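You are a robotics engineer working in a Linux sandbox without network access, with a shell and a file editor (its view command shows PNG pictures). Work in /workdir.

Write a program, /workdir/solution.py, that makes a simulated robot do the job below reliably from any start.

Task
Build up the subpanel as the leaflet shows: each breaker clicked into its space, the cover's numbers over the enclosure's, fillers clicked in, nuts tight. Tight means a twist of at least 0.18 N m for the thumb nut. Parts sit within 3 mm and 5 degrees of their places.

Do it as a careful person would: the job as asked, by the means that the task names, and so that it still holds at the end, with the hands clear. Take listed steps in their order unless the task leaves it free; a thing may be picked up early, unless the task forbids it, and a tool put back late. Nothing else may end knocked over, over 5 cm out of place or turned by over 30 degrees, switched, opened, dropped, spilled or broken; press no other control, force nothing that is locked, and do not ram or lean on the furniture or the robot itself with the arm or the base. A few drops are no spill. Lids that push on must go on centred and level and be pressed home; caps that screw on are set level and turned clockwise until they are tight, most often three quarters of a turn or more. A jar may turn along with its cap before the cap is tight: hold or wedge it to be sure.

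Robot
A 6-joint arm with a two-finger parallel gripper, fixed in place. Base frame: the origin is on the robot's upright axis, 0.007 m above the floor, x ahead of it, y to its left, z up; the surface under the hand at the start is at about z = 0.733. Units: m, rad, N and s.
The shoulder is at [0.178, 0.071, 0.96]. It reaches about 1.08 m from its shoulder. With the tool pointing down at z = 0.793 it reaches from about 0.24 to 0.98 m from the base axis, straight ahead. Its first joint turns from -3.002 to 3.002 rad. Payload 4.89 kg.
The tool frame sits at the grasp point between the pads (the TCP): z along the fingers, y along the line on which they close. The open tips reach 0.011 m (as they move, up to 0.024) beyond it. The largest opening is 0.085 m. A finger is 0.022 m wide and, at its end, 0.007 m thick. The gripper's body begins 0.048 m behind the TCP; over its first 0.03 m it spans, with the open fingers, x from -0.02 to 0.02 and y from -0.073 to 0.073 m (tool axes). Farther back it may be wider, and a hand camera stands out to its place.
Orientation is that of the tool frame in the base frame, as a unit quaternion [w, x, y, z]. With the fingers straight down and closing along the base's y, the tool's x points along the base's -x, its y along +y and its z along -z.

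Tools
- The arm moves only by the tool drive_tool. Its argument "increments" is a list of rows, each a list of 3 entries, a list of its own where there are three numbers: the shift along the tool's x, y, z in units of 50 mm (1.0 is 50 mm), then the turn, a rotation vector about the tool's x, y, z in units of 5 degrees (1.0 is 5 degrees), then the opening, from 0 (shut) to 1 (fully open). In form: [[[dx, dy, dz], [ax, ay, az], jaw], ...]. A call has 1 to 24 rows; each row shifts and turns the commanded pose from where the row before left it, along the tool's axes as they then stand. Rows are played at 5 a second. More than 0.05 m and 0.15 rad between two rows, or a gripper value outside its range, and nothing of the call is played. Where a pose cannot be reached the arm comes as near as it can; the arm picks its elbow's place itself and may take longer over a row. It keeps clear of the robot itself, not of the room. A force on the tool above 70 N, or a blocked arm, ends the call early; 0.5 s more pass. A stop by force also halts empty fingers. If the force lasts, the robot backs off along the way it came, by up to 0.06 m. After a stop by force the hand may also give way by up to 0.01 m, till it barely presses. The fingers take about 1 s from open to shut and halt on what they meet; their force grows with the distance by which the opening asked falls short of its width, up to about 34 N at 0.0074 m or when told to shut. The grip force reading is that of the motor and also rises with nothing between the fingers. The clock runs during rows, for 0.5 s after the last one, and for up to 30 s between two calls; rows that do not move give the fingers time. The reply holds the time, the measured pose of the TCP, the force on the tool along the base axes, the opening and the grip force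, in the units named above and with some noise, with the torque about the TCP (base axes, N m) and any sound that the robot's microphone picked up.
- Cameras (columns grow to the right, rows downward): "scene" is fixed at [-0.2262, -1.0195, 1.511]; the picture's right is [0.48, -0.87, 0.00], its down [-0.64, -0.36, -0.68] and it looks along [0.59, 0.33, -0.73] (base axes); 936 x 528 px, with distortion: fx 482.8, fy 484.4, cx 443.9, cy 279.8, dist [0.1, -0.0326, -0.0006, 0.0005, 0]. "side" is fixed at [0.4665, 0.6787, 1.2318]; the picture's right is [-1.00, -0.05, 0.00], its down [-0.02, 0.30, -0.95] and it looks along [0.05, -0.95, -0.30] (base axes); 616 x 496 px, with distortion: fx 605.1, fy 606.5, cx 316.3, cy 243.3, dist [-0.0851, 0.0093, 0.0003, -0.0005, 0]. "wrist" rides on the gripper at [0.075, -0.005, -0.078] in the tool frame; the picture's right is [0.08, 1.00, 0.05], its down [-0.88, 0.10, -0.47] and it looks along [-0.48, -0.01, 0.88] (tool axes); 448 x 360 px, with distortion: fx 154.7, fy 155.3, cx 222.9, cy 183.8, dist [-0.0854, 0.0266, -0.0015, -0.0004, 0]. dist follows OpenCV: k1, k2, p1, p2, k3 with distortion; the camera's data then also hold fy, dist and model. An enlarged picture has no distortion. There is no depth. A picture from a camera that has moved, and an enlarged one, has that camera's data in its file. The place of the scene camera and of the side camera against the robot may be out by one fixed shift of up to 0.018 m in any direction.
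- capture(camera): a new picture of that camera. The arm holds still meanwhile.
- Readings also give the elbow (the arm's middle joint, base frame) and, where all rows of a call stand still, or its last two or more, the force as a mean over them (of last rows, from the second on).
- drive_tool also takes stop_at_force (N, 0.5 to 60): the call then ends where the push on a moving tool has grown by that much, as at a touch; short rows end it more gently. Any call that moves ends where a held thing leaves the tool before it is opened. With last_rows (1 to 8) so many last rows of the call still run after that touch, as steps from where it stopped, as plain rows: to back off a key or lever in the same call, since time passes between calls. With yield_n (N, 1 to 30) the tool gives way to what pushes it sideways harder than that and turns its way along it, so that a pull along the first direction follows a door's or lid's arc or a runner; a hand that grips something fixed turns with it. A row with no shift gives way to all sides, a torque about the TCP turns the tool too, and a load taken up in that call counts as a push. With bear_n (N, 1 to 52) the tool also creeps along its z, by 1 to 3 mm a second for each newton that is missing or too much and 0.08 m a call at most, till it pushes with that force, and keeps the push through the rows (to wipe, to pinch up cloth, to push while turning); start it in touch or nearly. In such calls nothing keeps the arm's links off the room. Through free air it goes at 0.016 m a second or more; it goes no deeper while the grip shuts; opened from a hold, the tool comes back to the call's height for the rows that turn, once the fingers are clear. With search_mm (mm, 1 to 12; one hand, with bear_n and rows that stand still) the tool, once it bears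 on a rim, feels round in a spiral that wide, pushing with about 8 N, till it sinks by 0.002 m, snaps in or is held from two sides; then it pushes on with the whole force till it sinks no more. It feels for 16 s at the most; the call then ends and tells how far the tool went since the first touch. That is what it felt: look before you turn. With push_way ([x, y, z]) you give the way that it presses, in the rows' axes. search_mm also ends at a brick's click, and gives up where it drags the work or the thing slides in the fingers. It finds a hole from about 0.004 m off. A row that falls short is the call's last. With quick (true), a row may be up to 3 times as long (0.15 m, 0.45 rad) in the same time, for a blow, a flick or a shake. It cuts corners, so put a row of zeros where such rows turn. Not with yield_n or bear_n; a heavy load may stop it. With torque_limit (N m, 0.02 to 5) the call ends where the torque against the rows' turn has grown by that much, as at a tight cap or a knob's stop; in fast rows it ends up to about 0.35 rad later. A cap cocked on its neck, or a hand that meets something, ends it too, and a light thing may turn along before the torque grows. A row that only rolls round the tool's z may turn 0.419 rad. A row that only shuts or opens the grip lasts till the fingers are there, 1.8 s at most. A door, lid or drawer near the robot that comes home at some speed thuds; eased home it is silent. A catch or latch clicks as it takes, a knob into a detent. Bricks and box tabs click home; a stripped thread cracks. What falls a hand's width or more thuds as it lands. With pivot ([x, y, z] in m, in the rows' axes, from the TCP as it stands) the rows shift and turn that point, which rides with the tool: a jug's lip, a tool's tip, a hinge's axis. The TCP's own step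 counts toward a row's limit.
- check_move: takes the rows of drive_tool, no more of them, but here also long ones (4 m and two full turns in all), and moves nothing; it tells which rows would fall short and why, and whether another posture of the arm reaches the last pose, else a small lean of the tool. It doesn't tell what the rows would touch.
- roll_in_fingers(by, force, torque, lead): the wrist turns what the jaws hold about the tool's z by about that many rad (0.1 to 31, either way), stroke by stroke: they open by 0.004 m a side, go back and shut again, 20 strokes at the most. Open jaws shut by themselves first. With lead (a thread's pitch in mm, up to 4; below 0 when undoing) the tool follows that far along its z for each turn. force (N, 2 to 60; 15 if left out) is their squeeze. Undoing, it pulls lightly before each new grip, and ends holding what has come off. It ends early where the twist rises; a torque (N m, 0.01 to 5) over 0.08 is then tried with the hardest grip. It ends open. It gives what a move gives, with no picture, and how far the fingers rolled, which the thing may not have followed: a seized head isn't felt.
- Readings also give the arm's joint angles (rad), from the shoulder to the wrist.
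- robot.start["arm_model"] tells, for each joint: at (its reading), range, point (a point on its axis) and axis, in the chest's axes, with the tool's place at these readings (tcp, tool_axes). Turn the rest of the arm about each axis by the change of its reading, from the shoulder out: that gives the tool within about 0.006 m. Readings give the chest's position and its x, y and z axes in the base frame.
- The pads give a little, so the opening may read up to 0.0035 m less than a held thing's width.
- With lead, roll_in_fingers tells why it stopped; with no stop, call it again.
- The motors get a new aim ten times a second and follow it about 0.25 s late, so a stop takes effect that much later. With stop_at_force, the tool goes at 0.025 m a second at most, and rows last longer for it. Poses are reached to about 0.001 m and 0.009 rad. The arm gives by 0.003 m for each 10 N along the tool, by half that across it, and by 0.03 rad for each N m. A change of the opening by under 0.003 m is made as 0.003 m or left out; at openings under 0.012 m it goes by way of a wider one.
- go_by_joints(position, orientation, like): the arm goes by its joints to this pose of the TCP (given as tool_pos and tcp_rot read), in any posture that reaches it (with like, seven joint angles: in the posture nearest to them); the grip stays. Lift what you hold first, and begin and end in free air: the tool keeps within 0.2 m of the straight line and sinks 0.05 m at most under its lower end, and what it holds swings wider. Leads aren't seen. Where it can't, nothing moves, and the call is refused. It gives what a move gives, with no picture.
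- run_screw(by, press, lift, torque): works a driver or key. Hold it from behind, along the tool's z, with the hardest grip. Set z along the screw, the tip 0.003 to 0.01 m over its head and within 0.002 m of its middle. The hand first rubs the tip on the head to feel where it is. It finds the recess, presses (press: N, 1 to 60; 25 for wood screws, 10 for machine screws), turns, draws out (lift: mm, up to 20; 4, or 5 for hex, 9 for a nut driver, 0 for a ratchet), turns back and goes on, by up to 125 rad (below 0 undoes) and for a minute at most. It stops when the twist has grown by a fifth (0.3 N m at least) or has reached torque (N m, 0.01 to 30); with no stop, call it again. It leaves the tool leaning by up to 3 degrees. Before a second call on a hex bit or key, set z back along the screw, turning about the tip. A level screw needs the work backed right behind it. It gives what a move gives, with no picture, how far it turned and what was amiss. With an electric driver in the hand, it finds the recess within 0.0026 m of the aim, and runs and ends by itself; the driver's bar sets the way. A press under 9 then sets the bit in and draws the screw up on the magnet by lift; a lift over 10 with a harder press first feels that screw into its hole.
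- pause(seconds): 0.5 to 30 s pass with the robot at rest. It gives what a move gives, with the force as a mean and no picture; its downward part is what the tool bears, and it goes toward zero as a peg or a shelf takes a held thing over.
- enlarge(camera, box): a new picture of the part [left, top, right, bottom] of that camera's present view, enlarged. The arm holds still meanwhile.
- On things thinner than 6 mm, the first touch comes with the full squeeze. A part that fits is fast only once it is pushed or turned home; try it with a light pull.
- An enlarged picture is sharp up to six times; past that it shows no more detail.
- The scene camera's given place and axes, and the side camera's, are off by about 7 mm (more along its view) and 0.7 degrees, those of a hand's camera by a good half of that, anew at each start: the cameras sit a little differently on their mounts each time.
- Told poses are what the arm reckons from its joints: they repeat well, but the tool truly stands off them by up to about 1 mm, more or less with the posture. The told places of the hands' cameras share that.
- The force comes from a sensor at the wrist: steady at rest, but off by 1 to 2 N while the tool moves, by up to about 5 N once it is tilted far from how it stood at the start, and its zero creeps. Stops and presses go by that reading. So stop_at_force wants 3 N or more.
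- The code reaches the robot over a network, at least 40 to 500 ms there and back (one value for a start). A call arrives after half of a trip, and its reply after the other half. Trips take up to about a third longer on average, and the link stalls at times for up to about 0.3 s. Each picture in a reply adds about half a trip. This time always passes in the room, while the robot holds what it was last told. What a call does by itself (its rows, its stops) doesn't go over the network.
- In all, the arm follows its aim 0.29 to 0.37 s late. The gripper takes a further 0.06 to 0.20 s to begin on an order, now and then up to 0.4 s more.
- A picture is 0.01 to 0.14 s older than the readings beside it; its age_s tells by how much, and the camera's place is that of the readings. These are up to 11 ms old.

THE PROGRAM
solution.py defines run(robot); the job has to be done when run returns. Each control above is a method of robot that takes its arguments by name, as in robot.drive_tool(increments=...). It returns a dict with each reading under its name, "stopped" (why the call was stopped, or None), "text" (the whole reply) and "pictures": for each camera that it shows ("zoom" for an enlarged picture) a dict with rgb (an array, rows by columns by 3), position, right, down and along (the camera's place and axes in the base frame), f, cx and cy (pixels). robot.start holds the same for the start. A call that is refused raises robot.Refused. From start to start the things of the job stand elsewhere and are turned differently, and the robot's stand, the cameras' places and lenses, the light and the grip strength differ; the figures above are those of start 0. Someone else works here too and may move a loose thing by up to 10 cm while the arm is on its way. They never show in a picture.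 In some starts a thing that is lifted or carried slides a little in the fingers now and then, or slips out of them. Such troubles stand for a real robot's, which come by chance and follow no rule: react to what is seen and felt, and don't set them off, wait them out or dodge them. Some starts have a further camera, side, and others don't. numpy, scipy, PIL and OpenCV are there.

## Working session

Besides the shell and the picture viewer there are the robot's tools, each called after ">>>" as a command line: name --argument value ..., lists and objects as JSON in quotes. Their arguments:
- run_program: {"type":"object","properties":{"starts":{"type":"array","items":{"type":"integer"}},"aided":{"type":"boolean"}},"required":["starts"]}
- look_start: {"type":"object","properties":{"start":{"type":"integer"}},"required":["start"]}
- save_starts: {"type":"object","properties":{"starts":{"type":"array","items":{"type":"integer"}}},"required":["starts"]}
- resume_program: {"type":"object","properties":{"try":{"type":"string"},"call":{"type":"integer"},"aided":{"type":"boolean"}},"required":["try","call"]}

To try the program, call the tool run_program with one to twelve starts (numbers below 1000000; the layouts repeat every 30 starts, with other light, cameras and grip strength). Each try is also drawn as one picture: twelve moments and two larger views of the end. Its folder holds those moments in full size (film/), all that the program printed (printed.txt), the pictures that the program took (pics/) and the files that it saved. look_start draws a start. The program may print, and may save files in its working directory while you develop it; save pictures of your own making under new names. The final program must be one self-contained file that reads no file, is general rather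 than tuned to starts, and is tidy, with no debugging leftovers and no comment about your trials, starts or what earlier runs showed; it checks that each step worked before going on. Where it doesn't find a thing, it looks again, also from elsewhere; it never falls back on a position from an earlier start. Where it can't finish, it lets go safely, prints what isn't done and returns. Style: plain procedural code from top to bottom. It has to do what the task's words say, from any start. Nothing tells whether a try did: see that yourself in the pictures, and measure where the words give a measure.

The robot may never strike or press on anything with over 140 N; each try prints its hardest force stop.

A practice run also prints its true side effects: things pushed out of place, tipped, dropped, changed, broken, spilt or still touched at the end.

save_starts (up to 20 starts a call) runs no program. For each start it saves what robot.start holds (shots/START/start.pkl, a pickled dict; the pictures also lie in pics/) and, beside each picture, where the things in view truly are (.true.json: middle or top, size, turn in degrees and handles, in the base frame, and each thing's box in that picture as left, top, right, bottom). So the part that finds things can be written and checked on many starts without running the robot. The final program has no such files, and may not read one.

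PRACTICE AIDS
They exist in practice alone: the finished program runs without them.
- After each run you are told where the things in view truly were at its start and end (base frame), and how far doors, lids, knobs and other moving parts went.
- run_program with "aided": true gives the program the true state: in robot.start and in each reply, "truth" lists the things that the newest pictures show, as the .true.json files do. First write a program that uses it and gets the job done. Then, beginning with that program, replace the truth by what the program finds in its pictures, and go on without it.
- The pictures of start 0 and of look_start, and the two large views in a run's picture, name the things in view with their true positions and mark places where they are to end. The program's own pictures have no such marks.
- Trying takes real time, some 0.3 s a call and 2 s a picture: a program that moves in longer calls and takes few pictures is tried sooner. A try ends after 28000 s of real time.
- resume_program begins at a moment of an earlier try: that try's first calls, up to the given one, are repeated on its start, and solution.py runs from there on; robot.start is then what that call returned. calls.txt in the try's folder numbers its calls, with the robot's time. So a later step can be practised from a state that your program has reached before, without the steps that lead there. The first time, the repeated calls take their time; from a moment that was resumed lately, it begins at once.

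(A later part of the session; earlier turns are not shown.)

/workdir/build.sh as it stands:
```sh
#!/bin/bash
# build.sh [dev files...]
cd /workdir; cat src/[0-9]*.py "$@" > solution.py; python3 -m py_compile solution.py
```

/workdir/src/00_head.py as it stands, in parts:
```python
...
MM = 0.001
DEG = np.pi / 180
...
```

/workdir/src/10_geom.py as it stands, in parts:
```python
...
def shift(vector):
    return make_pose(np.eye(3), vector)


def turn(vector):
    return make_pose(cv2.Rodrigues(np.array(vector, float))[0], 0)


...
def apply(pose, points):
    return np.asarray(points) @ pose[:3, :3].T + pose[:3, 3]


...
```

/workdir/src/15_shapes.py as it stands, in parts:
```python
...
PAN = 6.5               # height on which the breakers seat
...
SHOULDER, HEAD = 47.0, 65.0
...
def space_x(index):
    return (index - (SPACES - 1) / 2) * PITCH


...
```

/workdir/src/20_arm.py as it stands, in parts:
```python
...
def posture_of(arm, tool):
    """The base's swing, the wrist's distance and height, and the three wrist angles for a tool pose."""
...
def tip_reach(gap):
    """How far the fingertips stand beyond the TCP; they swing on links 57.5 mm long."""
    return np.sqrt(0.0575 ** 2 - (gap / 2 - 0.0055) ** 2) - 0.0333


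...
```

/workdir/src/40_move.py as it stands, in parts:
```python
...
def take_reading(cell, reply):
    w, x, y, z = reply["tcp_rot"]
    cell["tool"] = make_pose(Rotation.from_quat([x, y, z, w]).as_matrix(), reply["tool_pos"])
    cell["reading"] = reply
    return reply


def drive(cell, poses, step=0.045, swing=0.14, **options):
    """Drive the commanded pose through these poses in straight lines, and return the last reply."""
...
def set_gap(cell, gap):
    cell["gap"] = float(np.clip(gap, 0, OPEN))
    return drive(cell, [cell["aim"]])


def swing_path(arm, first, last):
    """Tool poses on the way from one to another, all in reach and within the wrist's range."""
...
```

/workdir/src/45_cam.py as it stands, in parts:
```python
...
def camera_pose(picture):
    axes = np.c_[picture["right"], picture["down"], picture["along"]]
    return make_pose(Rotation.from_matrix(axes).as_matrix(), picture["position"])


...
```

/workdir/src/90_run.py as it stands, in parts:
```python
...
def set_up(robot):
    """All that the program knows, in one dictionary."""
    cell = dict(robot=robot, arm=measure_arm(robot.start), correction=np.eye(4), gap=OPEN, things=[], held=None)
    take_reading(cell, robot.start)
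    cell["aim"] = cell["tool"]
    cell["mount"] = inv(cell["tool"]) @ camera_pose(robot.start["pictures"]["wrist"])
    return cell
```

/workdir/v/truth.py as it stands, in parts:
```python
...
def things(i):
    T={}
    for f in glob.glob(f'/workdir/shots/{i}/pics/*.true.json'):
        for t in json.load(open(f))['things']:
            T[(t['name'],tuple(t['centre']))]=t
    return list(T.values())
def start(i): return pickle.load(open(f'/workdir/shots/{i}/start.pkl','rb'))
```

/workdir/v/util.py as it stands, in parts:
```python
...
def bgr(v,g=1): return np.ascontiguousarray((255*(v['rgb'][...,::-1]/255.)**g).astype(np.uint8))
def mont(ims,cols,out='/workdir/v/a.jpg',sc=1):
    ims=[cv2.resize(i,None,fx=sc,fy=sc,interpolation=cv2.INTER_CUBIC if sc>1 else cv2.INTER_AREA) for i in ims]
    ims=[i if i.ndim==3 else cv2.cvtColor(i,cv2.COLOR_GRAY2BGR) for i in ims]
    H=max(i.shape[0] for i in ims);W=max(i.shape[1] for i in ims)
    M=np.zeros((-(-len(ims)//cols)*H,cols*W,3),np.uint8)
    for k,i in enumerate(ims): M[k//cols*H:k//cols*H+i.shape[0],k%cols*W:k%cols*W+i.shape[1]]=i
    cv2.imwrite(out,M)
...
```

```bash
cd /workdir && cat src/30_edges.py src/40_move.py src/45_cam.py src/90_run.py dev/collect.py v/core.py v/util.py v/truth.py
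```

```text
# ---------------------------------------------------------------- fitting outlines to pictures

def project(view, points):
    seen = (points - view["pose"][:3, 3]) @ view["pose"][:3, :3]
    return view["f"] * seen[..., :2] / np.maximum(seen[..., 2:], 1e-4) + view["centre"]


def on_level(view, pixels, height):
    """Where the rays through these pixels meet a level plane."""
    flat = (np.asarray(pixels, float) - view["centre"]) / view["f"]
    rays = np.concatenate([flat, np.ones_like(flat[..., :1])], -1) @ view["pose"][:3, :3].T
    eye = view["pose"][:3, 3]
    return eye + rays * (height - eye[2]) / np.minimum(rays[..., 2:], -1e-3)


def sample(image, pixels):
    """Image values at a two-dimensional array of pixel places."""
    return cv2.remap(image, np.clip(pixels, -9, 9999).astype(np.float32), None, cv2.INTER_LINEAR,
                     borderMode=cv2.BORDER_REPLICATE)


def behind(points, eye, boxes):
    """Which points have one of the boxes between themselves and the eye."""
    way = eye - points
    way[abs(way) < 1e-9] = 1e-9
    found = np.zeros(len(points), bool)
    for low, high in boxes:
        first, second = (low - points) / way, (high - points) / way
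        enter, leave = np.minimum(first, second).max(1), np.maximum(first, second).min(1)
        found |= (enter < leave) & (leave > 0) & (enter < 1)
    return found


def in_sight(view, points, border=4):
    """Which points are in the picture and not behind the hand or another known thing."""
    pixels = project(view, points)
    found = ((pixels > border) & (pixels < np.array(view["tone"].shape[1::-1]) - 1 - border)).all(1)
    for pose, boxes in view["screens"]:
        back = inv(pose)
        found[found] = ~behind(apply(back, points[found]), apply(back, view["pose"][:3, 3]), boxes)
    return found


def outline(shape, eye, spacing):
    """Points on a shape's outline as an eye sees it, each with the outline's direction there."""
    boxes, pieces = shape["boxes"], []
    for index, solid in enumerate(boxes[:shape.get("drawn")]):
        for along, first, second in itertools.product(range(3), (0, 1), (0, 1)):
            across = [(along + 1) % 3, (along + 2) % 3]
            start = solid[0].copy()
            start[across] = solid[[first, second], across]
            faces = np.eye(3)[across] * [[2 * first - 1], [2 * second - 1]]
            facing = faces @ (eye - start) > 0
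            length = solid[1, along] - solid[0, along]
            count = int(length / spacing)
            if facing.sum() != 1 or count < 1:
                continue
            points = start + np.outer((np.arange(count) + 0.5) / count * length, np.eye(3)[along])
            if shape.get("seamless"):
                beyond = points + 0.2 * MM * (faces[~facing][0] - faces[facing][0])
                points = points[~((beyond[:, None] > boxes[:, 0]) & (beyond[:, None] < boxes[:, 1])).all(2).any(1)]
            pieces.append(np.hstack([points, np.tile(np.r_[np.eye(3)[along], faces.sum(0)], (len(points), 1))]))
    for x, y, low, high, radius in shape.get("drums", ()):
        angles = np.linspace(0, 2 * np.pi, max(12, int(2 * np.pi * abs(radius) / spacing)), endpoint=False)
        out = np.c_[np.cos(angles), np.sin(angles), 0 * angles]
        points = [x, y, 0] + radius * out
        points[:, 2] = np.where(((eye - points) * out).sum(1) > 0, low, high)
        pieces.append(np.hstack([points, np.cross(Z, out), out + Z]))
    found = np.vstack(pieces)
    found = found[~behind(found[:, :3] + 0.3 * MM * found[:, 6:], eye, boxes[:shape.get("drawn")])]
    return found[:, :3], found[:, 3:6]


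def match_edges(view, shape, pose, reach):
    """For points along the expected outline, the clearest edge within reach (m) across it."""
    eye = apply(inv(pose), view["pose"][:3, 3])
    pixel = max(norm(eye), 0.08) / view["f"]
    points, ways = outline(shape, eye, max(4 * pixel, 1 * MM))
    seen = in_sight(view, apply(pose, points))
    points, ways = points[seen], ways[seen]
    if not len(points):
        return dict(points=points, normals=np.zeros((0, 2)), places=np.zeros(0), weights=np.zeros(0))
    pixels = project(view, apply(pose, points))
    along = project(view, apply(pose, points + 0.1 * MM * ways)) - pixels
    along /= norm(along, axis=1, keepdims=True) + 1e-12
    normals = along[:, ::-1] * [1, -1]
    span = max(reach / pixel, 2.0)
    steps = np.arange(-np.ceil(2 * span) - 3, np.ceil(2 * span) + 4) / 2
    lines = pixels[:, None] + steps[:, None] * normals[:, None]
    profile = sum(sample(view["tone"], lines + side * along[:, None]) for side in (-2, -1, 0, 1, 2)) / 5
    slope = norm(profile[:, 4:] - profile[:, :-4], axis=2)
    inner, steps = slope[:, 1:-1], steps[3:-3]
    peaks = (inner >= slope[:, :-2]) & (inner > slope[:, 2:])
    best = (inner * peaks * (1 - 0.5 * (steps / steps[-1]) ** 2)).argmax(1)
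    rows = np.arange(len(best))
    before, top, after = (slope[rows, best + k] for k in range(3))
    fine = np.clip(0.25 * (before - after) / np.minimum(before - 2 * top + after, -1e-6), -0.5, 0.5)
    weights = np.clip((top - 0.02) / 0.08, 0, 1) * peaks[rows, best]
    return dict(points=points, normals=normals, places=(pixels * normals).sum(1) + steps[best] + fine, weights=weights)


def fit_edges(arrange, spreads, reaches):
    """Adjust some numbers until outlines lie on the pictures' edges.

    arrange(numbers) gives a list of (view, shape, pose); spreads say how far from zero each number is
    likely to be. Returns the numbers and the share of the visible outline that lies on an edge.
    """
    spreads = np.array(spreads, float)
    numbers = np.zeros(len(spreads))

    def misses(trial):
        return np.concatenate([(project(view, apply(pose, m["points"])) * m["normals"]).sum(1) - m["places"]
                               for (view, _, pose), m in zip(arrange(trial * spreads), matches)])

    for reach in reaches:
        matches = [match_edges(*item, reach * MM) for item in arrange(numbers * spreads)]
        weights = np.concatenate([m["weights"] for m in matches])
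        if weights.sum() < 6:
            return numbers * spreads, 0.0
        miss = misses(numbers)
        slopes = np.array([misses(numbers + 1e-3 * unit) - miss for unit in np.eye(len(numbers))]).T / 1e-3
        step = np.zeros(len(numbers))
        for _ in range(8):
            left = miss + slopes @ step
            usual = max(1.5 * np.median(abs(left[weights > 0])), 0.5)
            trust = weights / (usual ** 2 + left ** 2) ** 2 * usual ** 2
            step = -np.linalg.solve(slopes.T * trust @ slopes + np.eye(len(numbers)), slopes.T @ (trust * miss) + numbers)
        numbers = numbers + step
    return numbers * spreads, float(np.mean((abs(misses(numbers)) < 1.5) & (weights > 0.15)))


# ---------------------------------------------------------------- moving

def take_reading(cell, reply):
    w, x, y, z = reply["tcp_rot"]
    cell["tool"] = make_pose(Rotation.from_quat([x, y, z, w]).as_matrix(), reply["tool_pos"])
    cell["reading"] = reply
    return reply


def drive(cell, poses, step=0.045, swing=0.14, **options):
    """Drive the commanded pose through these poses in straight lines, and return the last reply."""
    rows, before = [], cell["aim"]
    for pose in poses:
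        way, twist = pose[:3, 3] - before[:3, 3], turn_between(before, pose)
        count = int(max(1, np.ceil(norm(way) / step), np.ceil(norm(twist) / swing)))
        for k in range(count):
            axes = (before @ turn(twist * k / count))[:3, :3]
            rows.append([(way @ axes / count / 0.05).tolist(), (twist / count / (5 * DEG)).tolist(), cell["gap"] / OPEN])
        before = pose
    for first in range(0, len(rows), 24):
        reply = take_reading(cell, cell["robot"].drive_tool(increments=rows[first:first + 24], **options))
        if reply["stopped"]:
            break
    cell["aim"] = cell["tool"] if reply["stopped"] or "bear_n" in options else before
    return reply


def set_gap(cell, gap):
    cell["gap"] = float(np.clip(gap, 0, OPEN))
    return drive(cell, [cell["aim"]])


def swing_path(arm, first, last):
    """Tool poses on the way from one to another, all in reach and within the wrist's range."""
    begin, end = posture_of(arm, first), posture_of(arm, last)
    shares = np.linspace(0, 1, 9)
    rough = [tool_at(arm, begin + share * (end - begin)) for share in shares]
    count = max(max(norm(b[:3, 3] - a[:3, 3]) / 0.041, norm(turn_between(a, b)) / 0.135) for a, b in zip(rough, rough[1:]))
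    path = []
    for share in np.linspace(0, 1, int(8 * count) + 2)[1:]:
        posture = begin + share * (end - begin)
        posture[2] += (1 - share) * first[2, 3] + share * last[2, 3] - tool_at(arm, posture)[2, 3]
        posture[1] = min(posture[1], np.sqrt(arm["reach"] ** 2 - posture[2] ** 2))
        path.append(tool_at(arm, posture))
    return path


# ---------------------------------------------------------------- taking pictures

def camera_pose(picture):
    axes = np.c_[picture["right"], picture["down"], picture["along"]]
    return make_pose(Rotation.from_matrix(axes).as_matrix(), picture["position"])


def look(cell, points):
    """A wrist picture, enlarged to the part of the view in which these points lie."""
    lens = cell["robot"].start["pictures"]["wrist"]
    size = np.array(lens["rgb"].shape[1::-1])
    seen = apply(inv(cell["tool"] @ cell["mount"]), points)
    flat = np.clip(seen[:, :2] / np.maximum(seen[:, 2:], 1e-3), -1.6, 1.6)
    square = np.minimum((flat ** 2).sum(1, keepdims=True), 2)
    k1, k2 = lens.get("dist", (0, 0))[:2]
    pixels = np.clip(lens["f"] * flat * (1 + k1 * square + k2 * square ** 2) + [lens["cx"], lens["cy"]], 0, size)
    half = size / 2 * np.clip((np.ptp(pixels, axis=0) / size).max(), 1 / 6, 1)
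    middle = np.clip((pixels.min(0) + pixels.max(0)) / 2, half, size - half)
    area = np.r_[middle - half, middle + half].round().astype(int).tolist()
    picture = cell["robot"].enlarge(camera="wrist", box=area)["pictures"]["zoom"]
    return make_view(cell, picture)


def make_view(cell, picture):
    told = camera_pose(picture)
    pose = told @ cell["correction"]
    colours = cv2.GaussianBlur(picture["rgb"].astype(np.float32) / 255, (0, 0), 0.7)
    return dict(told=told, pose=pose, f=picture["f"], centre=np.array([picture["cx"], picture["cy"]]) - 0.5,
                colours=colours, tone=colours ** 0.7,
                screens=[(pose @ inv(cell["mount"]), hand_boxes(cell["reading"]["finger_gap"]))])


# ---------------------------------------------------------------- the job

def set_up(robot):
    """All that the program knows, in one dictionary."""
    cell = dict(robot=robot, arm=measure_arm(robot.start), correction=np.eye(4), gap=OPEN, things=[], held=None)
    take_reading(cell, robot.start)
    cell["aim"] = cell["tool"]
    cell["mount"] = inv(cell["tool"]) @ camera_pose(robot.start["pictures"]["wrist"])
    return cell

import pickle
LOG=[]
_mv=make_view
def make_view(cell,picture):
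    LOG.append(dict(picture=picture,tool=cell['tool'],gap=cell['reading']['finger_gap'],tag=cell.get('tag')))
    return _mv(cell,picture)
def run(robot):
    cell=set_up(robot);arm=cell['arm']
    def go(p):
        r=drive(cell,swing_path(arm,cell['aim'],p)+[p])
        if r['stopped']:print(r['stopped'])
    def pull(p):
        while spare_reach(arm,p)<0.005: p=shift(-0.01*level(heading(p[:3,3]-arm['base'])))@p
        return p
    sc=robot.start['pictures']['scene'];aim=sc['position']+sc['along']*(.74-sc['position'][2])/sc['along'][2]
    az=heading(aim-arm['base'])
    e=[t for t in robot.start['truth'] if 'encl' in t['name']][0];E=np.array(e['centre'])
    base=arm['base']*[1,1,0]
    def station(az,r):
        c=base+r*level(az)
        p=pull(hand_pose(c+1.1*Z+.05*level(az+np.pi/2),az+np.pi/2,-15*DEG));go(p)
        look(cell,apply(shift(c+.74*Z)@turn(az*Z),corners([box(.4,.3,0)])))
    az=heading(E-arm['base']);r=norm((E-base)[:2])
    cell['tag']='cal'
    for off,h,f,lean in ((0.15,.15,90,-30),(-.08,.15,90,-30),(-.1,.17,90,15),(0,.16,0,0),(0,.2,0,-25),(.1,.17,-90,15),(.08,.15,-90,-30),(-.15,.15,-90,-30)):
        go(pull(hand_pose(E+h*Z+off*level(az+np.pi/2),az+f*DEG,lean*DEG)))
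        look(cell,apply(shift(E)@turn(e['yaw']*DEG*Z),corners([box(.2,.1,(.02,.03))])))
    cell['tag']='survey'
    for d in (-26,-10,6,22,38,50): station(az+d*DEG,.78)
    pickle.dump(dict(log=LOG,start=dict(robot.start)),open('views.pkl','wb'))
import glob
exec(''.join(open(f).read() for f in sorted(glob.glob('/workdir/src/[0-9]*.py'))))
import pickle
from util import mont,bgr
def mk(v):
    rgb=v['rgb']
    return dict(rgb=rgb,tone=cv2.GaussianBlur((rgb.astype(np.float32)/255)**.7,(0,0),.7),pose=make_pose(np.c_[v['right'],v['down'],v['along']],v['position']),f=v['f'],centre=np.array([v['cx'],v['cy']])-.5,screens=[])
def draw(view,items,sc=2,g=.6,im=None,col=(0,255,0)):
    if im is None: im=cv2.resize(bgr(view,g),None,fx=sc,fy=sc,interpolation=cv2.INTER_CUBIC)
    for shape,pose in items:
        eye=apply(inv(pose),view['pose'][:3,3])
        P,_=outline(shape,eye,max(norm(eye),.08)/view['f']*4);P=apply(pose,P);P=P[in_sight(view,P)]
        for u in project(view,P): cv2.circle(im,tuple((((u+.5)*sc-.5)*16).astype(int)),12,col,-1,cv2.LINE_AA,4)
    return im
import numpy as np,cv2,pickle
from scipy.spatial.transform import Rotation as Rot
def bgr(v,g=1): return np.ascontiguousarray((255*(v['rgb'][...,::-1]/255.)**g).astype(np.uint8))
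def mont(ims,cols,out='/workdir/v/a.jpg',sc=1):
    ims=[cv2.resize(i,None,fx=sc,fy=sc,interpolation=cv2.INTER_CUBIC if sc>1 else cv2.INTER_AREA) for i in ims]
    ims=[i if i.ndim==3 else cv2.cvtColor(i,cv2.COLOR_GRAY2BGR) for i in ims]
    H=max(i.shape[0] for i in ims);W=max(i.shape[1] for i in ims)
    M=np.zeros((-(-len(ims)//cols)*H,cols*W,3),np.uint8)
    for k,i in enumerate(ims): M[k//cols*H:k//cols*H+i.shape[0],k%cols*W:k%cols*W+i.shape[1]]=i
    cv2.imwrite(out,M)
def mkview(v,x=np.zeros(6)):
    C=np.c_[v['right'],v['down'],v['along']]
    return dict(rgb=v['rgb'],at=v['position']+C@x[:3],axes=C@Rot.from_rotvec(x[3:6]).as_matrix(),f=v['f'],c=np.array([v['cx'],v['cy']])-.5)
def pr(v,P):
    q=(P-v['at'])@v['axes'];return v['f']*q[...,:2]/q[...,2:]+v['c']
def rect(v,o,ex,ey,xr,yr,ppm,s=1,g=.6,grid=10):
    """plane picture, nominal mm"""
    X,Y=np.meshgrid(np.arange(xr[0],xr[1],1/ppm),np.arange(yr[1],yr[0],-1/ppm))
    u=pr(v,o+(X[...,None]*ex+Y[...,None]*ey)*s/1000).astype(np.float32)
    im=cv2.remap(bgr(v,g),u[...,0],u[...,1],cv2.INTER_CUBIC)
    for x in range(-(-xr[0]//grid)*grid,xr[1],grid):
        cv2.putText(im,str(x),(int((x-xr[0])*ppm)-8,10),0,.35,(0,255,255),1)
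        for y in range(-(-yr[0]//grid)*grid,yr[1],grid):
            cv2.drawMarker(im,(int(round((x-xr[0])*ppm)),int(round((yr[1]-y)*ppm))),(0,255,0),0,4,1)
    for y in range(-(-yr[0]//grid)*grid,yr[1],grid): cv2.putText(im,str(y),(0,int((yr[1]-y)*ppm)+4),0,.35,(0,255,255),1)
    return im
import json,glob,pickle,numpy as np
def things(i):
    T={}
    for f in glob.glob(f'/workdir/shots/{i}/pics/*.true.json'):
        for t in json.load(open(f))['things']:
            T[(t['name'],tuple(t['centre']))]=t
    return list(T.values())
def start(i): return pickle.load(open(f'/workdir/shots/{i}/start.pkl','rb'))
```

View /workdir/start0/pics/000_scene.png

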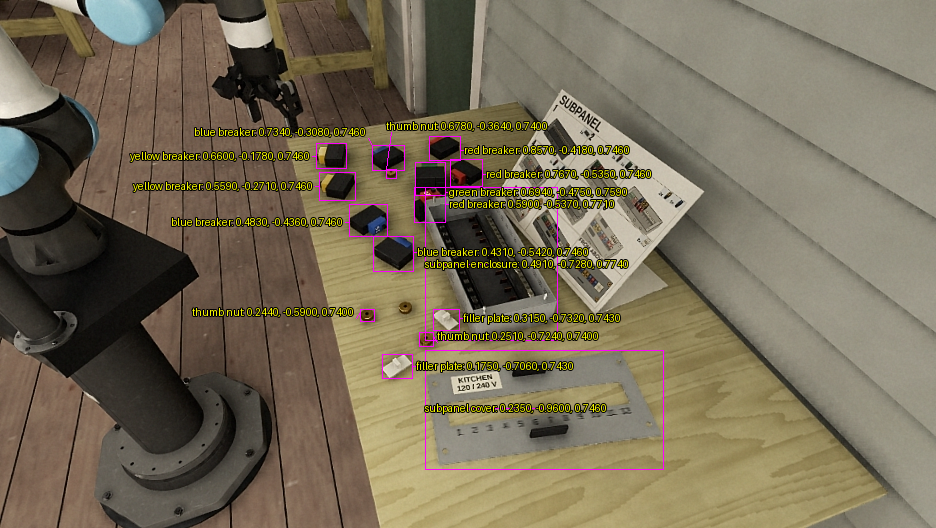

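```bash
cd /workdir/v && export OMP_NUM_THREADS=1 && cat > show1.py <<'E'
import sys,pickle
from util import *
d=pickle.load(open(sys.argv[1]+'/views.pkl','rb'))
print([(l['tag'],l['picture']['rgb'].shape,round(l['picture']['f'])) for l in d['log']])
mont([bgr(l['picture'],.8) for l in d['log']],4,sc=.6)
E
python3 show1.py ../runs/008_start2; python3 -c "
from truth import *
for t in things(0): print(t)
print(start(0).keys())
"
```

```text
[('cal', (358, 448, 3), 218), ('cal', (358, 448, 3), 204), ('cal', (358, 448, 3), 237), ('cal', (358, 448, 3), 192), ('cal', (358, 448, 3), 293), ('cal', (358, 448, 3), 238), ('cal', (358, 448, 3), 205), ('cal', (358, 448, 3), 219), ('survey', (358, 448, 3), 206), ('survey', (358, 448, 3), 207), ('survey', (358, 448, 3), 207), ('survey', (358, 448, 3), 207), ('survey', (358, 448, 3), 207), ('survey', (358, 448, 3), 207)]
{'name': 'subpanel enclosure', 'centre': [0.491, -0.728, 0.774], 'size': [0.374, 0.166, 0.081], 'yaw': -134.0, 'tilt': 0, 'foot_top_z': [0.733, 0.814], 'box': [425, 187, 557, 340]}
{'name': 'subpanel cover', 'centre': [0.235, -0.96, 0.746], 'size': [0.374, 0.166, 0.025], 'yaw': -52.0, 'tilt': 0, 'foot_top_z': [0.733, 0.758], 'box': [425, 350, 663, 469]}
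{'name': 'green breaker', 'centre': [0.694, -0.475, 0.759], 'size': [0.052, 0.075, 0.076], 'yaw': 61.0, 'tilt': 90, 'foot_top_z': [0.733, 0.785], 'box': [415, 162, 445, 195]}
{'name': 'red breaker', 'centre': [0.767, -0.535, 0.746], 'size': [0.026, 0.075, 0.076], 'yaw': -156.0, 'tilt': 90, 'foot_top_z': [0.733, 0.759], 'box': [450, 159, 482, 186]}
{'name': 'red breaker', 'centre': [0.857, -0.418, 0.746], 'size': [0.026, 0.075, 0.076], 'yaw': 112.0, 'tilt': 90, 'foot_top_z': [0.733, 0.759], 'box': [429, 136, 460, 160]}
{'name': 'blue breaker', 'centre': [0.734, -0.308, 0.746], 'size': [0.026, 0.075, 0.076], 'yaw': 113.0, 'tilt': 90, 'foot_top_z': [0.733, 0.759], 'box': [372, 145, 404, 170]}
{'name': 'yellow breaker', 'centre': [0.66, -0.178, 0.746], 'size': [0.026, 0.075, 0.076], 'yaw': 160.0, 'tilt': 90, 'foot_top_z': [0.733, 0.759], 'box': [316, 143, 346, 168]}
{'name': 'yellow breaker', 'centre': [0.559, -0.271, 0.746], 'size': [0.026, 0.075, 0.076], 'yaw': 145.0, 'tilt': 90, 'foot_top_z': [0.733, 0.759], 'box': [319, 172, 355, 200]}
{'name': 'blue breaker', 'centre': [0.483, -0.436, 0.746], 'size': [0.026, 0.075, 0.076], 'yaw': -64.0, 'tilt': 90, 'foot_top_z': [0.733, 0.759], 'box': [349, 204, 387, 236]}
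{'name': 'red breaker', 'centre': [0.59, -0.537, 0.771], 'size': [0.026, 0.075, 0.076], 'yaw': 60.0, 'tilt': 0, 'foot_top_z': [0.733, 0.809], 'box': [414, 187, 445, 222]}
{'name': 'blue breaker', 'centre': [0.431, -0.542, 0.746], 'size': [0.026, 0.075, 0.076], 'yaw': 31.0, 'tilt': 90, 'foot_top_z': [0.733, 0.759], 'box': [373, 236, 413, 271]}
{'name': 'filler plate', 'centre': [0.175, -0.706, 0.743], 'size': [0.026, 0.05, 0.021], 'yaw': -112.0, 'tilt': 0, 'foot_top_z': [0.733, 0.754], 'box': [382, 354, 412, 378]}
{'name': 'filler plate', 'centre': [0.315, -0.732, 0.743], 'size': [0.026, 0.05, 0.021], 'yaw': 160.0, 'tilt': 0, 'foot_top_z': [0.733, 0.754], 'box': [433, 309, 459, 330]}
{'name': 'thumb nut', 'centre': [0.678, -0.364, 0.74], 'size': [0.026, 0.026, 0.015], 'yaw': -6.0, 'tilt': 0, 'foot_top_z': [0.733, 0.748], 'box': [386, 169, 396, 178]}
{'name': 'thumb nut', 'centre': [0.251, -0.724, 0.74], 'size': [0.026, 0.026, 0.015], 'yaw': 177.0, 'tilt': 0, 'foot_top_z': [0.733, 0.748], 'box': [419, 332, 433, 346]}
{'name': 'thumb nut', 'centre': [0.244, -0.59, 0.74], 'size': [0.026, 0.026, 0.015], 'yaw': -152.0, 'tilt': 0, 'foot_top_z': [0.733, 0.748], 'box': [360, 309, 374, 321]}
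dict_keys(['stopped', 'text', 'time_s', 'tool_pos', 'tcp_rot', 'contact_force', 'ft_torque', 'finger_gap', 'grip_force', 'joint angles', 'elbow', 'chest position', 'chest axes', 'pictures', 'arm_model'])
```

View /workdir/v/a.jpg

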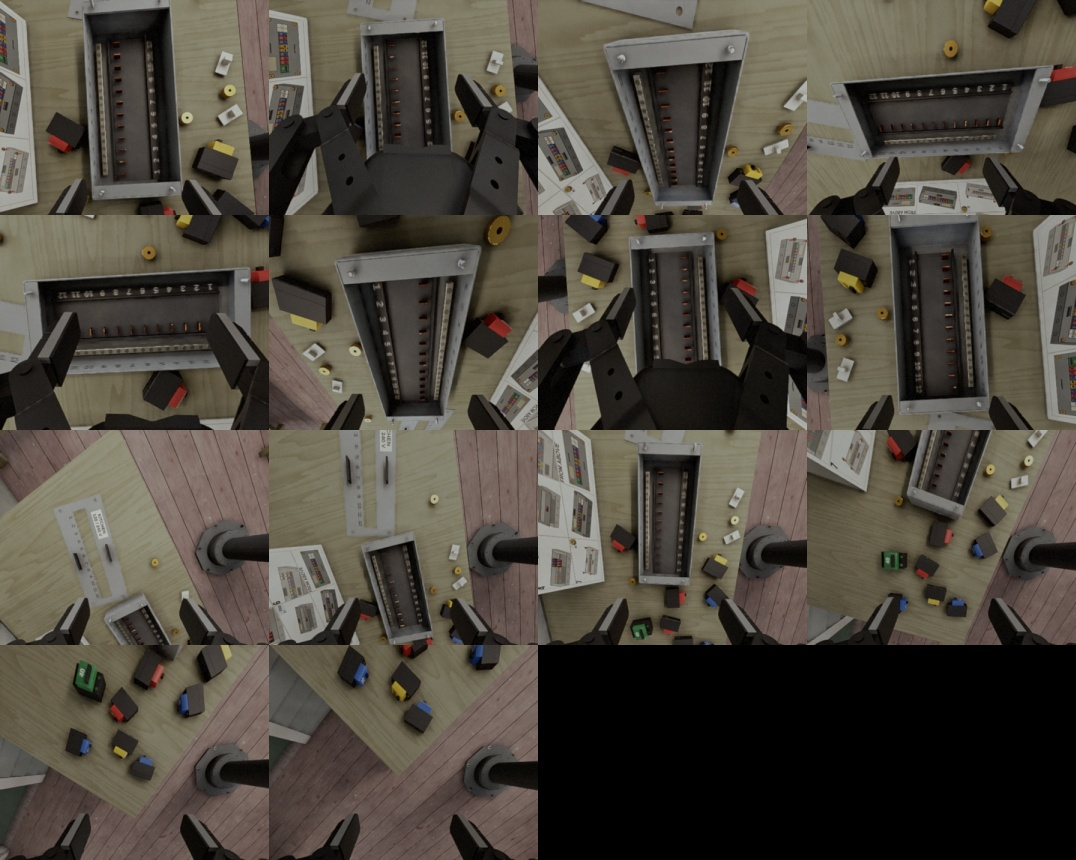

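```bash
cd /workdir/v && python3 -c "
from truth import *
for i in range(30):
    T=things(i);b=np.array([.06,0])
    d=lambda t:round(float(np.linalg.norm(np.array(t['centre'][:2])-b)),2)
    e=[t for t in T if 'encl' in t['name']][0];c=[t for t in T if 'cover' in t['name']]
    print(i,'E',d(e),e['yaw'],e['size'][0],'C',[d(t) for t in c],'up',[(t['name'][0],d(t)) for t in T if 'breaker' in t['name'] and t['tilt']<10],'odd',[(t['name'][0],t['tilt'],round(t['foot_top_z'][1]-t['foot_top_z'][0],3)) for t in T if t['tilt']>10 and not('breaker' in t['name'] and abs(t['foot_top_z'][1]-t['foot_top_z'][0]-t['size'][0])<.003)],'far',sorted([d(t) for t in T if 'breaker' in t['name']])[-3:])
"
```

```text
0 E 0.85 -134.0 0.374 C [0.98] up [('r', 0.75)] odd [] far [0.79, 0.89, 0.9]
1 E 0.71 -13.0 0.367 C [0.86] up [] odd [] far [0.83, 0.88, 0.89]
2 E 0.79 -82.0 0.364 C [0.91] up [('g', 0.93)] odd [] far [0.93, 0.94, 0.95]
3 E 0.74 98.0 0.34 C [0.92] up [] odd [] far [0.7, 0.8, 0.81]
4 E 0.55 -57.0 0.379 C [0.73] up [] odd [] far [0.69, 0.71, 0.83]
5 E 0.7 -86.0 0.342 C [1.0] up [] odd [] far [0.79, 0.82, 0.84]
6 E 0.63 -39.0 0.376 C [0.87] up [('b', 0.69)] odd [] far [0.71, 0.79, 0.86]
7 E 0.63 -30.0 0.375 C [0.74] up [] odd [] far [0.79, 0.8, 0.82]
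8 E 0.77 -73.0 0.373 C [0.93] up [] odd [] far [0.87, 0.88, 0.95]
9 E 0.67 88.0 0.347 C [0.77] up [] odd [] far [0.84, 0.91, 0.95]
10 E 0.86 76.0 0.35 C [0.95] up [] odd [] far [0.9, 0.92, 0.94]
11 E 0.74 -95.0 0.367 C [0.92] up [] odd [] far [0.76, 0.77, 0.88]
12 E 0.67 -99.0 0.39 C [0.83] up [] odd [] far [0.82, 0.89, 1.0]
13 E 0.73 -83.0 0.35 C [0.91] up [] odd [] far [0.9, 0.97, 1.04]
14 E 0.77 -80.0 0.369 C [0.94] up [('y', 0.62)] odd [] far [0.9, 0.9, 0.9]
15 E 0.8 61.0 0.379 C [1.0] up [] odd [] far [0.82, 0.9, 0.92]
16 E 0.71 -109.0 0.364 C [0.91] up [] odd [] far [0.81, 0.83, 0.86]
17 E 0.77 -81.0 0.337 C [1.03] up [] odd [] far [0.85, 0.89, 0.91]
18 E 0.65 -96.0 0.334 C [0.83] up [('b', 0.46)] odd [] far [0.81, 0.81, 0.84]
19 E 0.8 -69.0 0.339 C [0.92] up [] odd [] far [0.89, 0.96, 1.0]
20 E 0.83 -79.0 0.356 C [1.03] up [('r', 0.73)] odd [] far [0.9, 0.91, 0.92]
21 E 0.74 -103.0 0.386 C [0.92] up [] odd [] far [0.86, 0.89, 0.96]
22 E 0.72 -112.0 0.34 C [0.87] up [] odd [] far [0.79, 0.83, 0.89]
23 E 0.7 -96.0 0.363 C [0.92] up [] odd [] far [0.76, 0.79, 0.89]
24 E 0.69 -84.0 0.353 C [1.0] up [('g', 0.79), ('y', 0.51)] odd [] far [0.79, 0.83, 0.94]
25 E 0.75 -103.0 0.381 C [0.92] up [] odd [] far [0.85, 0.86, 0.9]
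26 E 0.77 -99.0 0.361 C [0.95] up [('y', 0.63)] odd [] far [0.78, 0.88, 0.92]
27 E 0.86 -87.0 0.338 C [0.91] up [] odd [] far [0.9, 0.91, 1.01]
28 E 0.72 -84.0 0.348 C [0.91] up [] odd [] far [0.85, 0.85, 0.86]
29 E 0.75 -110.0 0.341 C [0.94] up [] odd [] far [0.82, 0.9, 0.92]
```

```bash
cd /workdir && cat >> src/40_move.py <<'E'


def settle(cell, pose):
    """Go straight to a pose in free air, and correct what the readings show to be left."""
    reply = drive(cell, [pose])
    for _ in range(2):
        miss = pose[:3, 3] - cell["tool"][:3, 3]
        if reply["stopped"] or abs(miss).max() < 0.65 * MM:
            break
        cell["aim"] = shift(-miss * (abs(miss) > 0.55 * MM)) @ pose
        reply = drive(cell, [pose])
    return reply
E
cat > dev/common.py <<'E'


import pickle
np.set_printoptions(precision=2,suppress=True,linewidth=200)
def tr(robot,name,truth=None): return [t for t in (truth or robot.start['truth']) if name in t['name']]
def tpose(t): return shift([*t['centre'][:2],t['foot_top_z'][0]])@turn(t['yaw']*DEG*Z)
def go(cell,p):
    r=drive(cell,swing_path(cell['arm'],cell['aim'],p)+[p])
    if r['stopped']:print('go',r['stopped'])
    return settle(cell,p)
def extra(r):
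    return {k:v for k,v in r.items() if k not in('text','time_s','tool_pos','tcp_rot','contact_force','ft_torque','finger_gap','grip_force','joint angles','elbow','chest position','chest axes','pictures','truth','mean force') and v is not None}
def say(cell,tag,ref=np.eye(4)):
    r=cell['reading'];print(tag,round(r['time_s'],1),apply(inv(ref),r['tool_pos'])*1000,'F',np.array(r['contact_force'])@ref[:3,:3],'T',np.array(r['ft_torque'])@ref[:3,:3],'gap',round(r['finger_gap']*1000,1),extra(r))
def flipbest(cell,p):
    return max((p,p@turn(np.pi*Z)),key=lambda q:-abs(posture_of(cell['arm'],q)[5]))
def snap(cell,cam,pt,half=40):
    pic=cell['robot'].start['pictures'][cam];P=camera_pose(pic);s=apply(inv(P),pt);f=s[:2]/s[2];q=f@f
    u=pic['f']*f*(1+pic['dist'][0]*q+pic['dist'][1]*q*q)+[pic['cx'],pic['cy']];sz=np.array(pic['rgb'].shape[1::-1]);h=sz/sz[1]*half
    u=np.clip(u,h,sz-h)
    return cell['robot'].enlarge(camera=cam,box=np.r_[u-h,u+h].round().astype(int).tolist())
E
cat > dev/mech1.py <<'E'
def run(robot):
    cell=set_up(robot)
    e=tr(robot,'encl')[0];E=tpose(e);u=e['size'][0]/360
    B=tpose([t for t in tr(robot,'breaker') if t['tilt']<5][0])
    G=shift((SHOULDER*u+1*MM+tip_reach(40*u))*Z)@turn(np.pi*Y)
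    if abs(posture_of(cell['arm'],B@G)[5])>2.9 or abs(posture_of(cell['arm'],E@G)[5])>2.9: G=G@turn(np.pi*Z)
    cell['gap']=.06
    go(cell,shift(.1*Z)@B@G);settle(cell,B@G);set_gap(cell,0);say(cell,'grip',B)
    drive(cell,[shift(.12*Z)@B@G]);take_reading(cell,robot.pause(seconds=.5));say(cell,'lift',B)
    S=E@shift([space_x(6)*u,0,PAN*u]);ref=S@shift(G[:3,3])
    go(cell,shift(.09*Z)@S@G);robot.capture(camera='wrist')
    for dx,dy in ((4,0),(2,0),(-2,0),(-4,0),(0,4),(0,2),(0,-2),(0,-4),(0,0)):
        o=S@shift([dx*MM,dy*MM,0])@G
        settle(cell,shift(.025*Z)@o)
        drive(cell,[shift(-.003*Z)@o],step=.002,stop_at_force=4);say(cell,'touch %d %d'%(dx,dy),ref)
        if dx or dy: drive(cell,[shift(.025*Z)@o])
    robot.capture(camera='wrist')
    for k in range(24):
        r=drive(cell,[shift(-.0015*Z)@cell['aim']]);say(cell,'p',ref)
        if r['contact_force'][2]>52:break
    print(r['text'])
    robot.capture(camera='wrist')
    for k in range(9):
        r=drive(cell,[shift(.003*Z)@cell['aim']]);say(cell,'u',ref)
        if r['contact_force'][2]<-8:break
    drive(cell,[shift(-.003*Z)@cell['aim']])
    set_gap(cell,.06);drive(cell,[shift(.08*Z)@cell['aim']]);robot.capture(camera='wrist')
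    # push the enclosure sideways
    cell['gap']=0
    P=flipbest(cell,E@shift([-.08,-.06*u/MM,.072])@turn(np.pi*Y))
    go(cell,shift(.08*Z)@P);settle(cell,P)
    for k in range(8):
        r=drive(cell,[shift(-.003*E[:3,1])@cell['aim']]);say(cell,'side',E)
        if norm(r['contact_force'])>25:break
    drive(cell,[P,shift(.1*Z)@P])
E
./build.sh dev/common.py dev/mech1.py
```

```text
(no output)
```

>>> run_program --starts '[6]' --aided true

```text
start 6: the program ran to its end; ended at 102 s after 86 calls; force stops 1, the hardest at 74 N; side effects: none; picture: runs/009_start6/film.png
truly, at the start (base frame, m): subpanel enclosure middle [0.555, 0.389, 0.778], turned -39.0 degrees; subpanel cover middle [0.911, 0.185, 0.75], turned -123.0 degrees; green breaker middle [0.315, 0.745, 0.763], turned -56.0 degrees; red breaker middle [0.461, 0.763, 0.75], turned -67.0 degrees; red breaker middle [0.047, 0.621, 0.75], turned -114.0 degrees; blue breaker middle [0.318, 0.644, 0.775], turned -60.0 degrees; yellow breaker middle [0.138, 0.706, 0.75], turned 86.0 degrees; yellow breaker middle [0.309, 0.389, 0.75], turned -31.0 degrees; blue breaker middle [0.239, 0.546, 0.75], turned -63.0 degrees; red breaker middle [0.374, 0.535, 0.75], turned -179.0 degrees; blue breaker middle [0.177, 0.457, 0.75], turned -58.0 degrees; filler plate middle [0.401, 0.317, 0.747], turned -116.0 degrees; filler plate middle [0.512, 0.23, 0.747], turned -106.0 degrees; thumb nut middle [0.451, 0.21, 0.744], turned 19.0 degrees; thumb nut middle [0.62, 0.172, 0.744], turned -136.0 degrees; thumb nut middle [0.794, 0.373, 0.744], turned 43.0 degrees
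truly, at the end (base frame, m): subpanel enclosure middle [0.546, 0.379, 0.778], turned -35.0 degrees; subpanel cover middle [0.911, 0.185, 0.75], turned -123.0 degrees; green breaker middle [0.315, 0.745, 0.763], turned -56.0 degrees; red breaker middle [0.461, 0.763, 0.75], turned -67.0 degrees; red breaker middle [0.047, 0.621, 0.75], turned -114.0 degrees; blue breaker middle [0.557, 0.372, 0.783], turned -36.0 degrees; yellow breaker middle [0.138, 0.706, 0.75], turned 86.0 degrees; yellow breaker middle [0.309, 0.389, 0.75], turned -31.0 degrees; blue breaker middle [0.239, 0.546, 0.75], turned -63.0 degrees; red breaker middle [0.374, 0.535, 0.75], turned -179.0 degrees; blue breaker middle [0.177, 0.457, 0.75], turned -58.0 degrees; filler plate middle [0.401, 0.317, 0.747], turned -116.0 degrees; filler plate middle [0.512, 0.23, 0.747], turned -106.0 degrees; thumb nut middle [0.451, 0.21, 0.744], turned 19.0 degrees; thumb nut middle [0.62, 0.172, 0.744], turned -136.0 degrees; thumb nut middle [0.794, 0.373, 0.744], turned 43.0 degrees
f": [1.92, -4.014], 'stops so far': '1, the hardest at 74 N'}
u 77.8 [ 1.81  4.74 11.62] F [-0.08 -0.06 -1.2 ] T [-0.01 -0.02  0.02] gap 41.5 {"joints allow a turn about the tool's z of": [1.92, -4.014], 'stops so far': '1, the hardest at 74 N'}
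u 78.8 [ 1.79  4.6  14.72] F [ 0.06 -0.08 -1.3 ] T [-0.01  0.02  0.  ] gap 41.5 {"joints allow a turn about the tool's z of": [1.92, -4.014], 'stops so far': '1, the hardest at 74 N'}
u 79.7 [ 1.79  4.6  17.52] F [-0.11  0.3  -1.2 ] T [-0.06  0.01  0.01] gap 41.5 {"joints allow a turn about the tool's z of": [1.92, -4.014], 'stops so far': '1, the hardest at 74 N'}
u 80.7 [ 1.89  4.81 20.42] F [-0.05  0.22 -1.2 ] T [-0.04 -0.02  0.02] gap 41.5 {"joints allow a turn about the tool's z of": [1.92, -4.014], 'stops so far': '1, the hardest at 74 N'}
u 81.6 [ 1.86  4.53 23.62] F [ 0.08  0.06 -1.3 ] T [-0.02 -0.    0.01] gap 41.5 {"joints allow a turn about the tool's z of": [1.92, -4.014], 'stops so far': '1, the hardest at 74 N'}
side 93.5 [-80.13 -64.24  71.5 ] F [-0.22  3.29 -0.4 ] T [-0.    0.04  0.01] gap 0.0 {"joints allow a turn about the tool's z of": [1.745, -4.189], 'stops so far': '1, the hardest at 74 N'}
side 94.5 [-79.88 -67.26  71.6 ] F [-0.06  4.84 -1.3 ] T [-0.1  -0.03  0.03] gap 0.0 {"joints allow a turn about the tool's z of": [1.745, -4.189], 'stops so far': '1, the hardest at 74 N'}
side 95.4 [-79.81 -70.03  71.6 ] F [ 1.01  4.16 -1.5 ] T [-0.03  0.07  0.06] gap 0.0 {"joints allow a turn about the tool's z of": [1.745, -4.189], 'stops so far': '1, the hardest at 74 N'}
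side 96.4 [-79.72 -73.17  71.5 ] F [ 0.76  3.83 -1.4 ] T [ 0.   -0.04  0.06] gap 0.0 {"joints allow a turn about the tool's z of": [1.745, -4.189], 'stops so far': '1, the hardest at 74 N'}
side 97.3 [-79.67 -76.09  71.5 ] F [ 0.58  4.2  -1.6 ] T [0.02 0.01 0.07] gap 0.0 {"joints allow a turn about the tool's z of": [1.745, -4.189], 'stops so far': '1, the hardest at 74 N'}
side 98.3 [-79.26 -79.62  71.2 ] F [ 0.49  4.64 -1.2 ] T [-0.07  0.04  0.06] gap 0.0 {"joints allow a turn about the tool's z of": [1.745, -4.189], 'stops so far': '1, the hardest at 74 N'}
side 99.2 [-79.52 -82.15  70.9 ] F [ 0.54  4.42 -1.1 ] T [-0.03  0.02  0.05] gap 0.0 {"joints allow a turn about the tool's z of": [1.745, -4.189], 'stops so far': '1, the hardest at 74 N'}
side 100.2 [-79.74 -85.54  71.1 ] F [ 1.16  4.93 -1.3 ] T [-0.08 -0.03  0.06] gap 0.0 {"joints allow a turn about the tool's z of": [1.745, -4.189], 'stops so far': '1, the hardest at 74 N'}
```

```bash
cd /workdir && sed -i "s/'mean force') and v is not None/'mean force','stops so far') and 'joints allow' not in k and v is not None/" dev/common.py; sed -e 's/"joints allow[^]]*\]//' -e "s/'stops so far.*//" runs/009_start6/printed.txt | head -70
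```

```text
grip 7.1 [-0.12  0.19 72.6 ] F [-0.03 -0.45  0.5 ] T [ 0.01 -0.02  0.03] gap 41.5 {}
lift 9.5 [ -0.22   0.01 192.5 ] F [ 0.04 -0.14 -1.2 ] T [ 0.03 -0.01  0.03] gap 41.5 {}
touch 4 0 16.9 [ 3.62  0.29 14.32] F [ 0.42 -0.04  0.6 ] T [0.07 0.03 0.03] gap 41.5 {'stopped': "stopped in row 9: the force on the tool changed by as much as was asked; the commanded pose now lies on the row's line, as far along as the tool got", , 'stopped in row 9': "the force on the tool changed by as much as was asked; the commanded pose now lies on the row's line, as far along as the tool got"}
touch 2 0 21.2 [ 2.07 -0.19 13.42] F [-1.11  0.26 -0.2 ] T [0.01 0.05 0.04] gap 41.5 {'stopped': "stopped in row 9: the force on the tool changed by as much as was asked; the commanded pose now lies on the row's line, as far along as the tool got", , 'stopped in row 9': "the force on the tool changed by as much as was asked; the commanded pose now lies on the row's line, as far along as the tool got"}
touch -2 0 26.1 [-0.86 -0.38  7.82] F [ 0.95  0.26 -1.1 ] T [-0.04 -0.    0.01] gap 41.5 {'stopped': "stopped in row 11: the force on the tool changed by as much as was asked; the commanded pose now lies on the row's line, as far along as the tool got", , 'stopped in row 11': "the force on the tool changed by as much as was asked; the commanded pose now lies on the row's line, as far along as the tool got"}
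touch -4 0 30.3 [-4.82  0.53 14.52] F [0.39 0.31 0.  ] T [0.01 0.02 0.01] gap 41.5 {'stopped': "stopped in row 9: the force on the tool changed by as much as was asked; the commanded pose now lies on the row's line, as far along as the tool got", , 'stopped in row 9': "the force on the tool changed by as much as was asked; the commanded pose now lies on the row's line, as far along as the tool got"}
touch 0 4 34.6 [ 0.3   3.27 12.12] F [ 0.06 -1.5  -1.4 ] T [-0.1   0.02  0.03] gap 41.5 {'stopped': "stopped in row 9: the force on the tool changed by as much as was asked; the commanded pose now lies on the row's line, as far along as the tool got", , 'stopped in row 9': "the force on the tool changed by as much as was asked; the commanded pose now lies on the row's line, as far along as the tool got"}
touch 0 2 41.3 [0.02 1.87 9.12] F [ 0.32 -1.03  0.1 ] T [-0.08  0.07  0.04] gap 41.5 {'stopped': "stopped in row 11: the force on the tool changed by as much as was asked; the commanded pose now lies on the row's line, as far along as the tool got", , 'stopped in row 11': "the force on the tool changed by as much as was asked; the commanded pose now lies on the row's line, as far along as the tool got"}
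touch 0 -2 46.2 [-0.13 -0.81  7.62] F [ 0.33  1.81 -1.4 ] T [-0.05  0.06  0.02] gap 41.5 {'stopped': "stopped in row 12: the force on the tool changed by as much as was asked; the commanded pose now lies on the row's line, as far along as the tool got", , 'stopped in row 12': "the force on the tool changed by as much as was asked; the commanded pose now lies on the row's line, as far along as the tool got"}
touch 0 -4 50.8 [ 0.37 -4.92 10.92] F [ 0.16  0.13 -0.2 ] T [-0.01  0.04  0.03] gap 41.5 {'stopped': "stopped in row 11: the force on the tool changed by as much as was asked; the commanded pose now lies on the row's line, as far along as the tool got", , 'stopped in row 11': "the force on the tool changed by as much as was asked; the commanded pose now lies on the row's line, as far along as the tool got"}
touch 0 0 56.2 [-0.07 -0.25  2.12] F [0.25 0.33 0.7 ] T [-0.14  0.06  0.01] gap 41.5 {'stopped': "stopped in row 15: the force on the tool changed by as much as was asked; the commanded pose now lies on the row's line, as far along as the tool got", , 'stopped in row 15': "the force on the tool changed by as much as was asked; the commanded pose now lies on the row's line, as far along as the tool got"}
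p 57.3 [ 0.01 -0.19  2.12] F [0.26 0.47 2.3 ] T [-0.15  0.07  0.02] gap 41.5 {}
p 58.2 [0.1  0.02 1.92] F [0.36 0.67 6.8 ] T [-0.34  0.15  0.01] gap 41.5 {}
p 59.2 [0.2  0.22 1.82] F [0.36 0.03 9.  ] T [-0.41  0.22  0.  ] gap 41.5 {}
p 60.1 [0.42 0.27 1.72] F [-1.43 -1.41 13.4 ] T [-0.72 -0.04 -0.04] gap 41.5 {}
p 61.1 [0.49 0.33 1.72] F [-1.32 -0.43 16.2 ] T [-0.67  0.01 -0.04] gap 41.5 {}
p 62.0 [0.68 0.74 1.72] F [-0.73 -3.55 21.  ] T [-0.16  0.31  0.12] gap 41.5 {}
p 63.0 [0.64 1.1  1.72] F [-1.14  0.62 22.6 ] T [-0.74  0.23  0.18] gap 41.5 {}
p 63.9 [0.67 1.38 1.62] F [-2.21 -3.46 28.7 ] T [-1.39 -0.07  0.08] gap 41.5 {}
p 64.9 [0.72 1.8  1.52] F [ 0.1   1.62 27.6 ] T [-0.96  0.36  0.19] gap 41.5 {}
p 65.8 [0.67 2.02 1.52] F [ 2.55  4.   26.1 ] T [-0.71  0.24  0.05] gap 41.5 {}
p 66.8 [0.7  2.3  1.42] F [ 0.72 -3.28 40.2 ] T [-1.18  0.52  0.  ] gap 41.5 {}
p 67.7 [0.76 2.86 1.52] F [-2.04 -3.2  38.2 ] T [0.19 0.32 0.29] gap 41.5 {}
p 68.7 [0.85 3.07 1.42] F [-2.49 -2.01 37.9 ] T [ 0.54 -0.17  0.08] gap 41.5 {}
p 69.6 [0.79 3.14 1.32] F [ 0.08 -2.64 43.9 ] T [0.3  0.52 0.14] gap 41.5 {}
p 70.5 [1.02 3.33 1.22] F [-6.67 -2.57 50.4 ] T [-0.72  0.01 -0.18] gap 41.5 {}
p 71.5 [1.02 3.33 1.12] F [ 1.23  5.63 42.3 ] T [-0.92  0.31  0.  ] gap 41.5 {}
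p 72.4 [1.47 3.57 1.02] F [ 2.38  6.43 41.  ] T [-0.84  0.02  0.07] gap 41.5 {}
p 73.4 [1.7  4.4  0.92] F [-2.01 -2.92 66.4 ] T [-2.98  1.05  0.05] gap 41.5 {}
time_s: 73.4
tool_pos: [0.5694, 0.383, 0.8169]
tcp_rot: [0.005, 0.331, 0.943, 0.002]
contact_force: [-3.4, -1.0, 66.4]
ft_torque: [-1.66, 2.69, 0.05]
finger_gap: 0.0415
grip_force: 62.8
joint angles: [0.435, 0.569, 0.0, 1.728, 2.307, 1.576, 1.11]
elbow: [0.2652, 0.1031, 1.318]
joints allow a turn about the tool's z of: [1.92, -4.189]
chest position: [-0.0011, -0.0006, 0.9599]
chest axes: [[1.0, 0.0, 0.001], [0.0, 1.0, 0.0007], [-0.001, -0.0007, 1.0]]
u 74.0 [1.89 4.81 0.92] F [-1.69 -2.52  4.5 ] T [-0.04 -0.    0.14] gap 41.5 {'stopped': 'stopped in row 1: the force on the tool passed its limit at 74 N (the readings are from after the stop); the commanded pose is now the measured one', , 
u 75.0 [1.75 4.82 2.52] F [ 0.2  -0.09 -1.  ] T [0.02 0.04 0.03] gap 41.5 {, 
u 75.9 [1.95 4.73 5.62] F [-0.34  0.11 -1.2 ] T [-0.04 -0.03  0.03] gap 41.5 {, 
u 76.9 [1.87 4.67 8.82] F [-0.34  0.11 -1.2 ] T [-0.04 -0.02  0.03] gap 41.5 {, 
u 77.8 [ 1.81  4.74 11.62] F [-0.08 -0.06 -1.2 ] T [-0.01 -0.02  0.02] gap 41.5 {, 
u 78.8 [ 1.79  4.6  14.72] F [ 0.06 -0.08 -1.3 ] T [-0.01  0.02  0.  ] gap 41.5 {, 
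u 79.7 [ 1.79  4.6  17.52] F [-0.11  0.3  -1.2 ] T [-0.06  0.01  0.01] gap 41.5 {, 
u 80.7 [ 1.89  4.81 20.42] F [-0.05  0.22 -1.2 ] T [-0.04 -0.02  0.02] gap 41.5 {, 
u 81.6 [ 1.86  4.53 23.62] F [ 0.08  0.06 -1.3 ] T [-0.02 -0.    0.01] gap 41.5 {, 
side 93.5 [-80.13 -64.24  71.5 ] F [-0.22  3.29 -0.4 ] T [-0.    0.04  0.01] gap 0.0 {, 
side 94.5 [-79.88 -67.26  71.6 ] F [-0.06  4.84 -1.3 ] T [-0.1  -0.03  0.03] gap 0.0 {, 
side 95.4 [-79.81 -70.03  71.6 ] F [ 1.01  4.16 -1.5 ] T [-0.03  0.07  0.06] gap 0.0 {, 
side 96.4 [-79.72 -73.17  71.5 ] F [ 0.76  3.83 -1.4 ] T [ 0.   -0.04  0.06] gap 0.0 {, 
side 97.3 [-79.67 -76.09  71.5 ] F [ 0.58  4.2  -1.6 ] T [0.02 0.01 0.07] gap 0.0 {, 
side 98.3 [-79.26 -79.62  71.2 ] F [ 0.49  4.64 -1.2 ] T [-0.07  0.04  0.06] gap 0.0 {, 
side 99.2 [-79.52 -82.15  70.9 ] F [ 0.54  4.42 -1.1 ] T [-0.03  0.02  0.05] gap 0.0 {, 
side 100.2 [-79.74 -85.54  71.1 ] F [ 1.16  4.93 -1.3 ] T [-0.08 -0.03  0.06] gap 0.0 {, 
```

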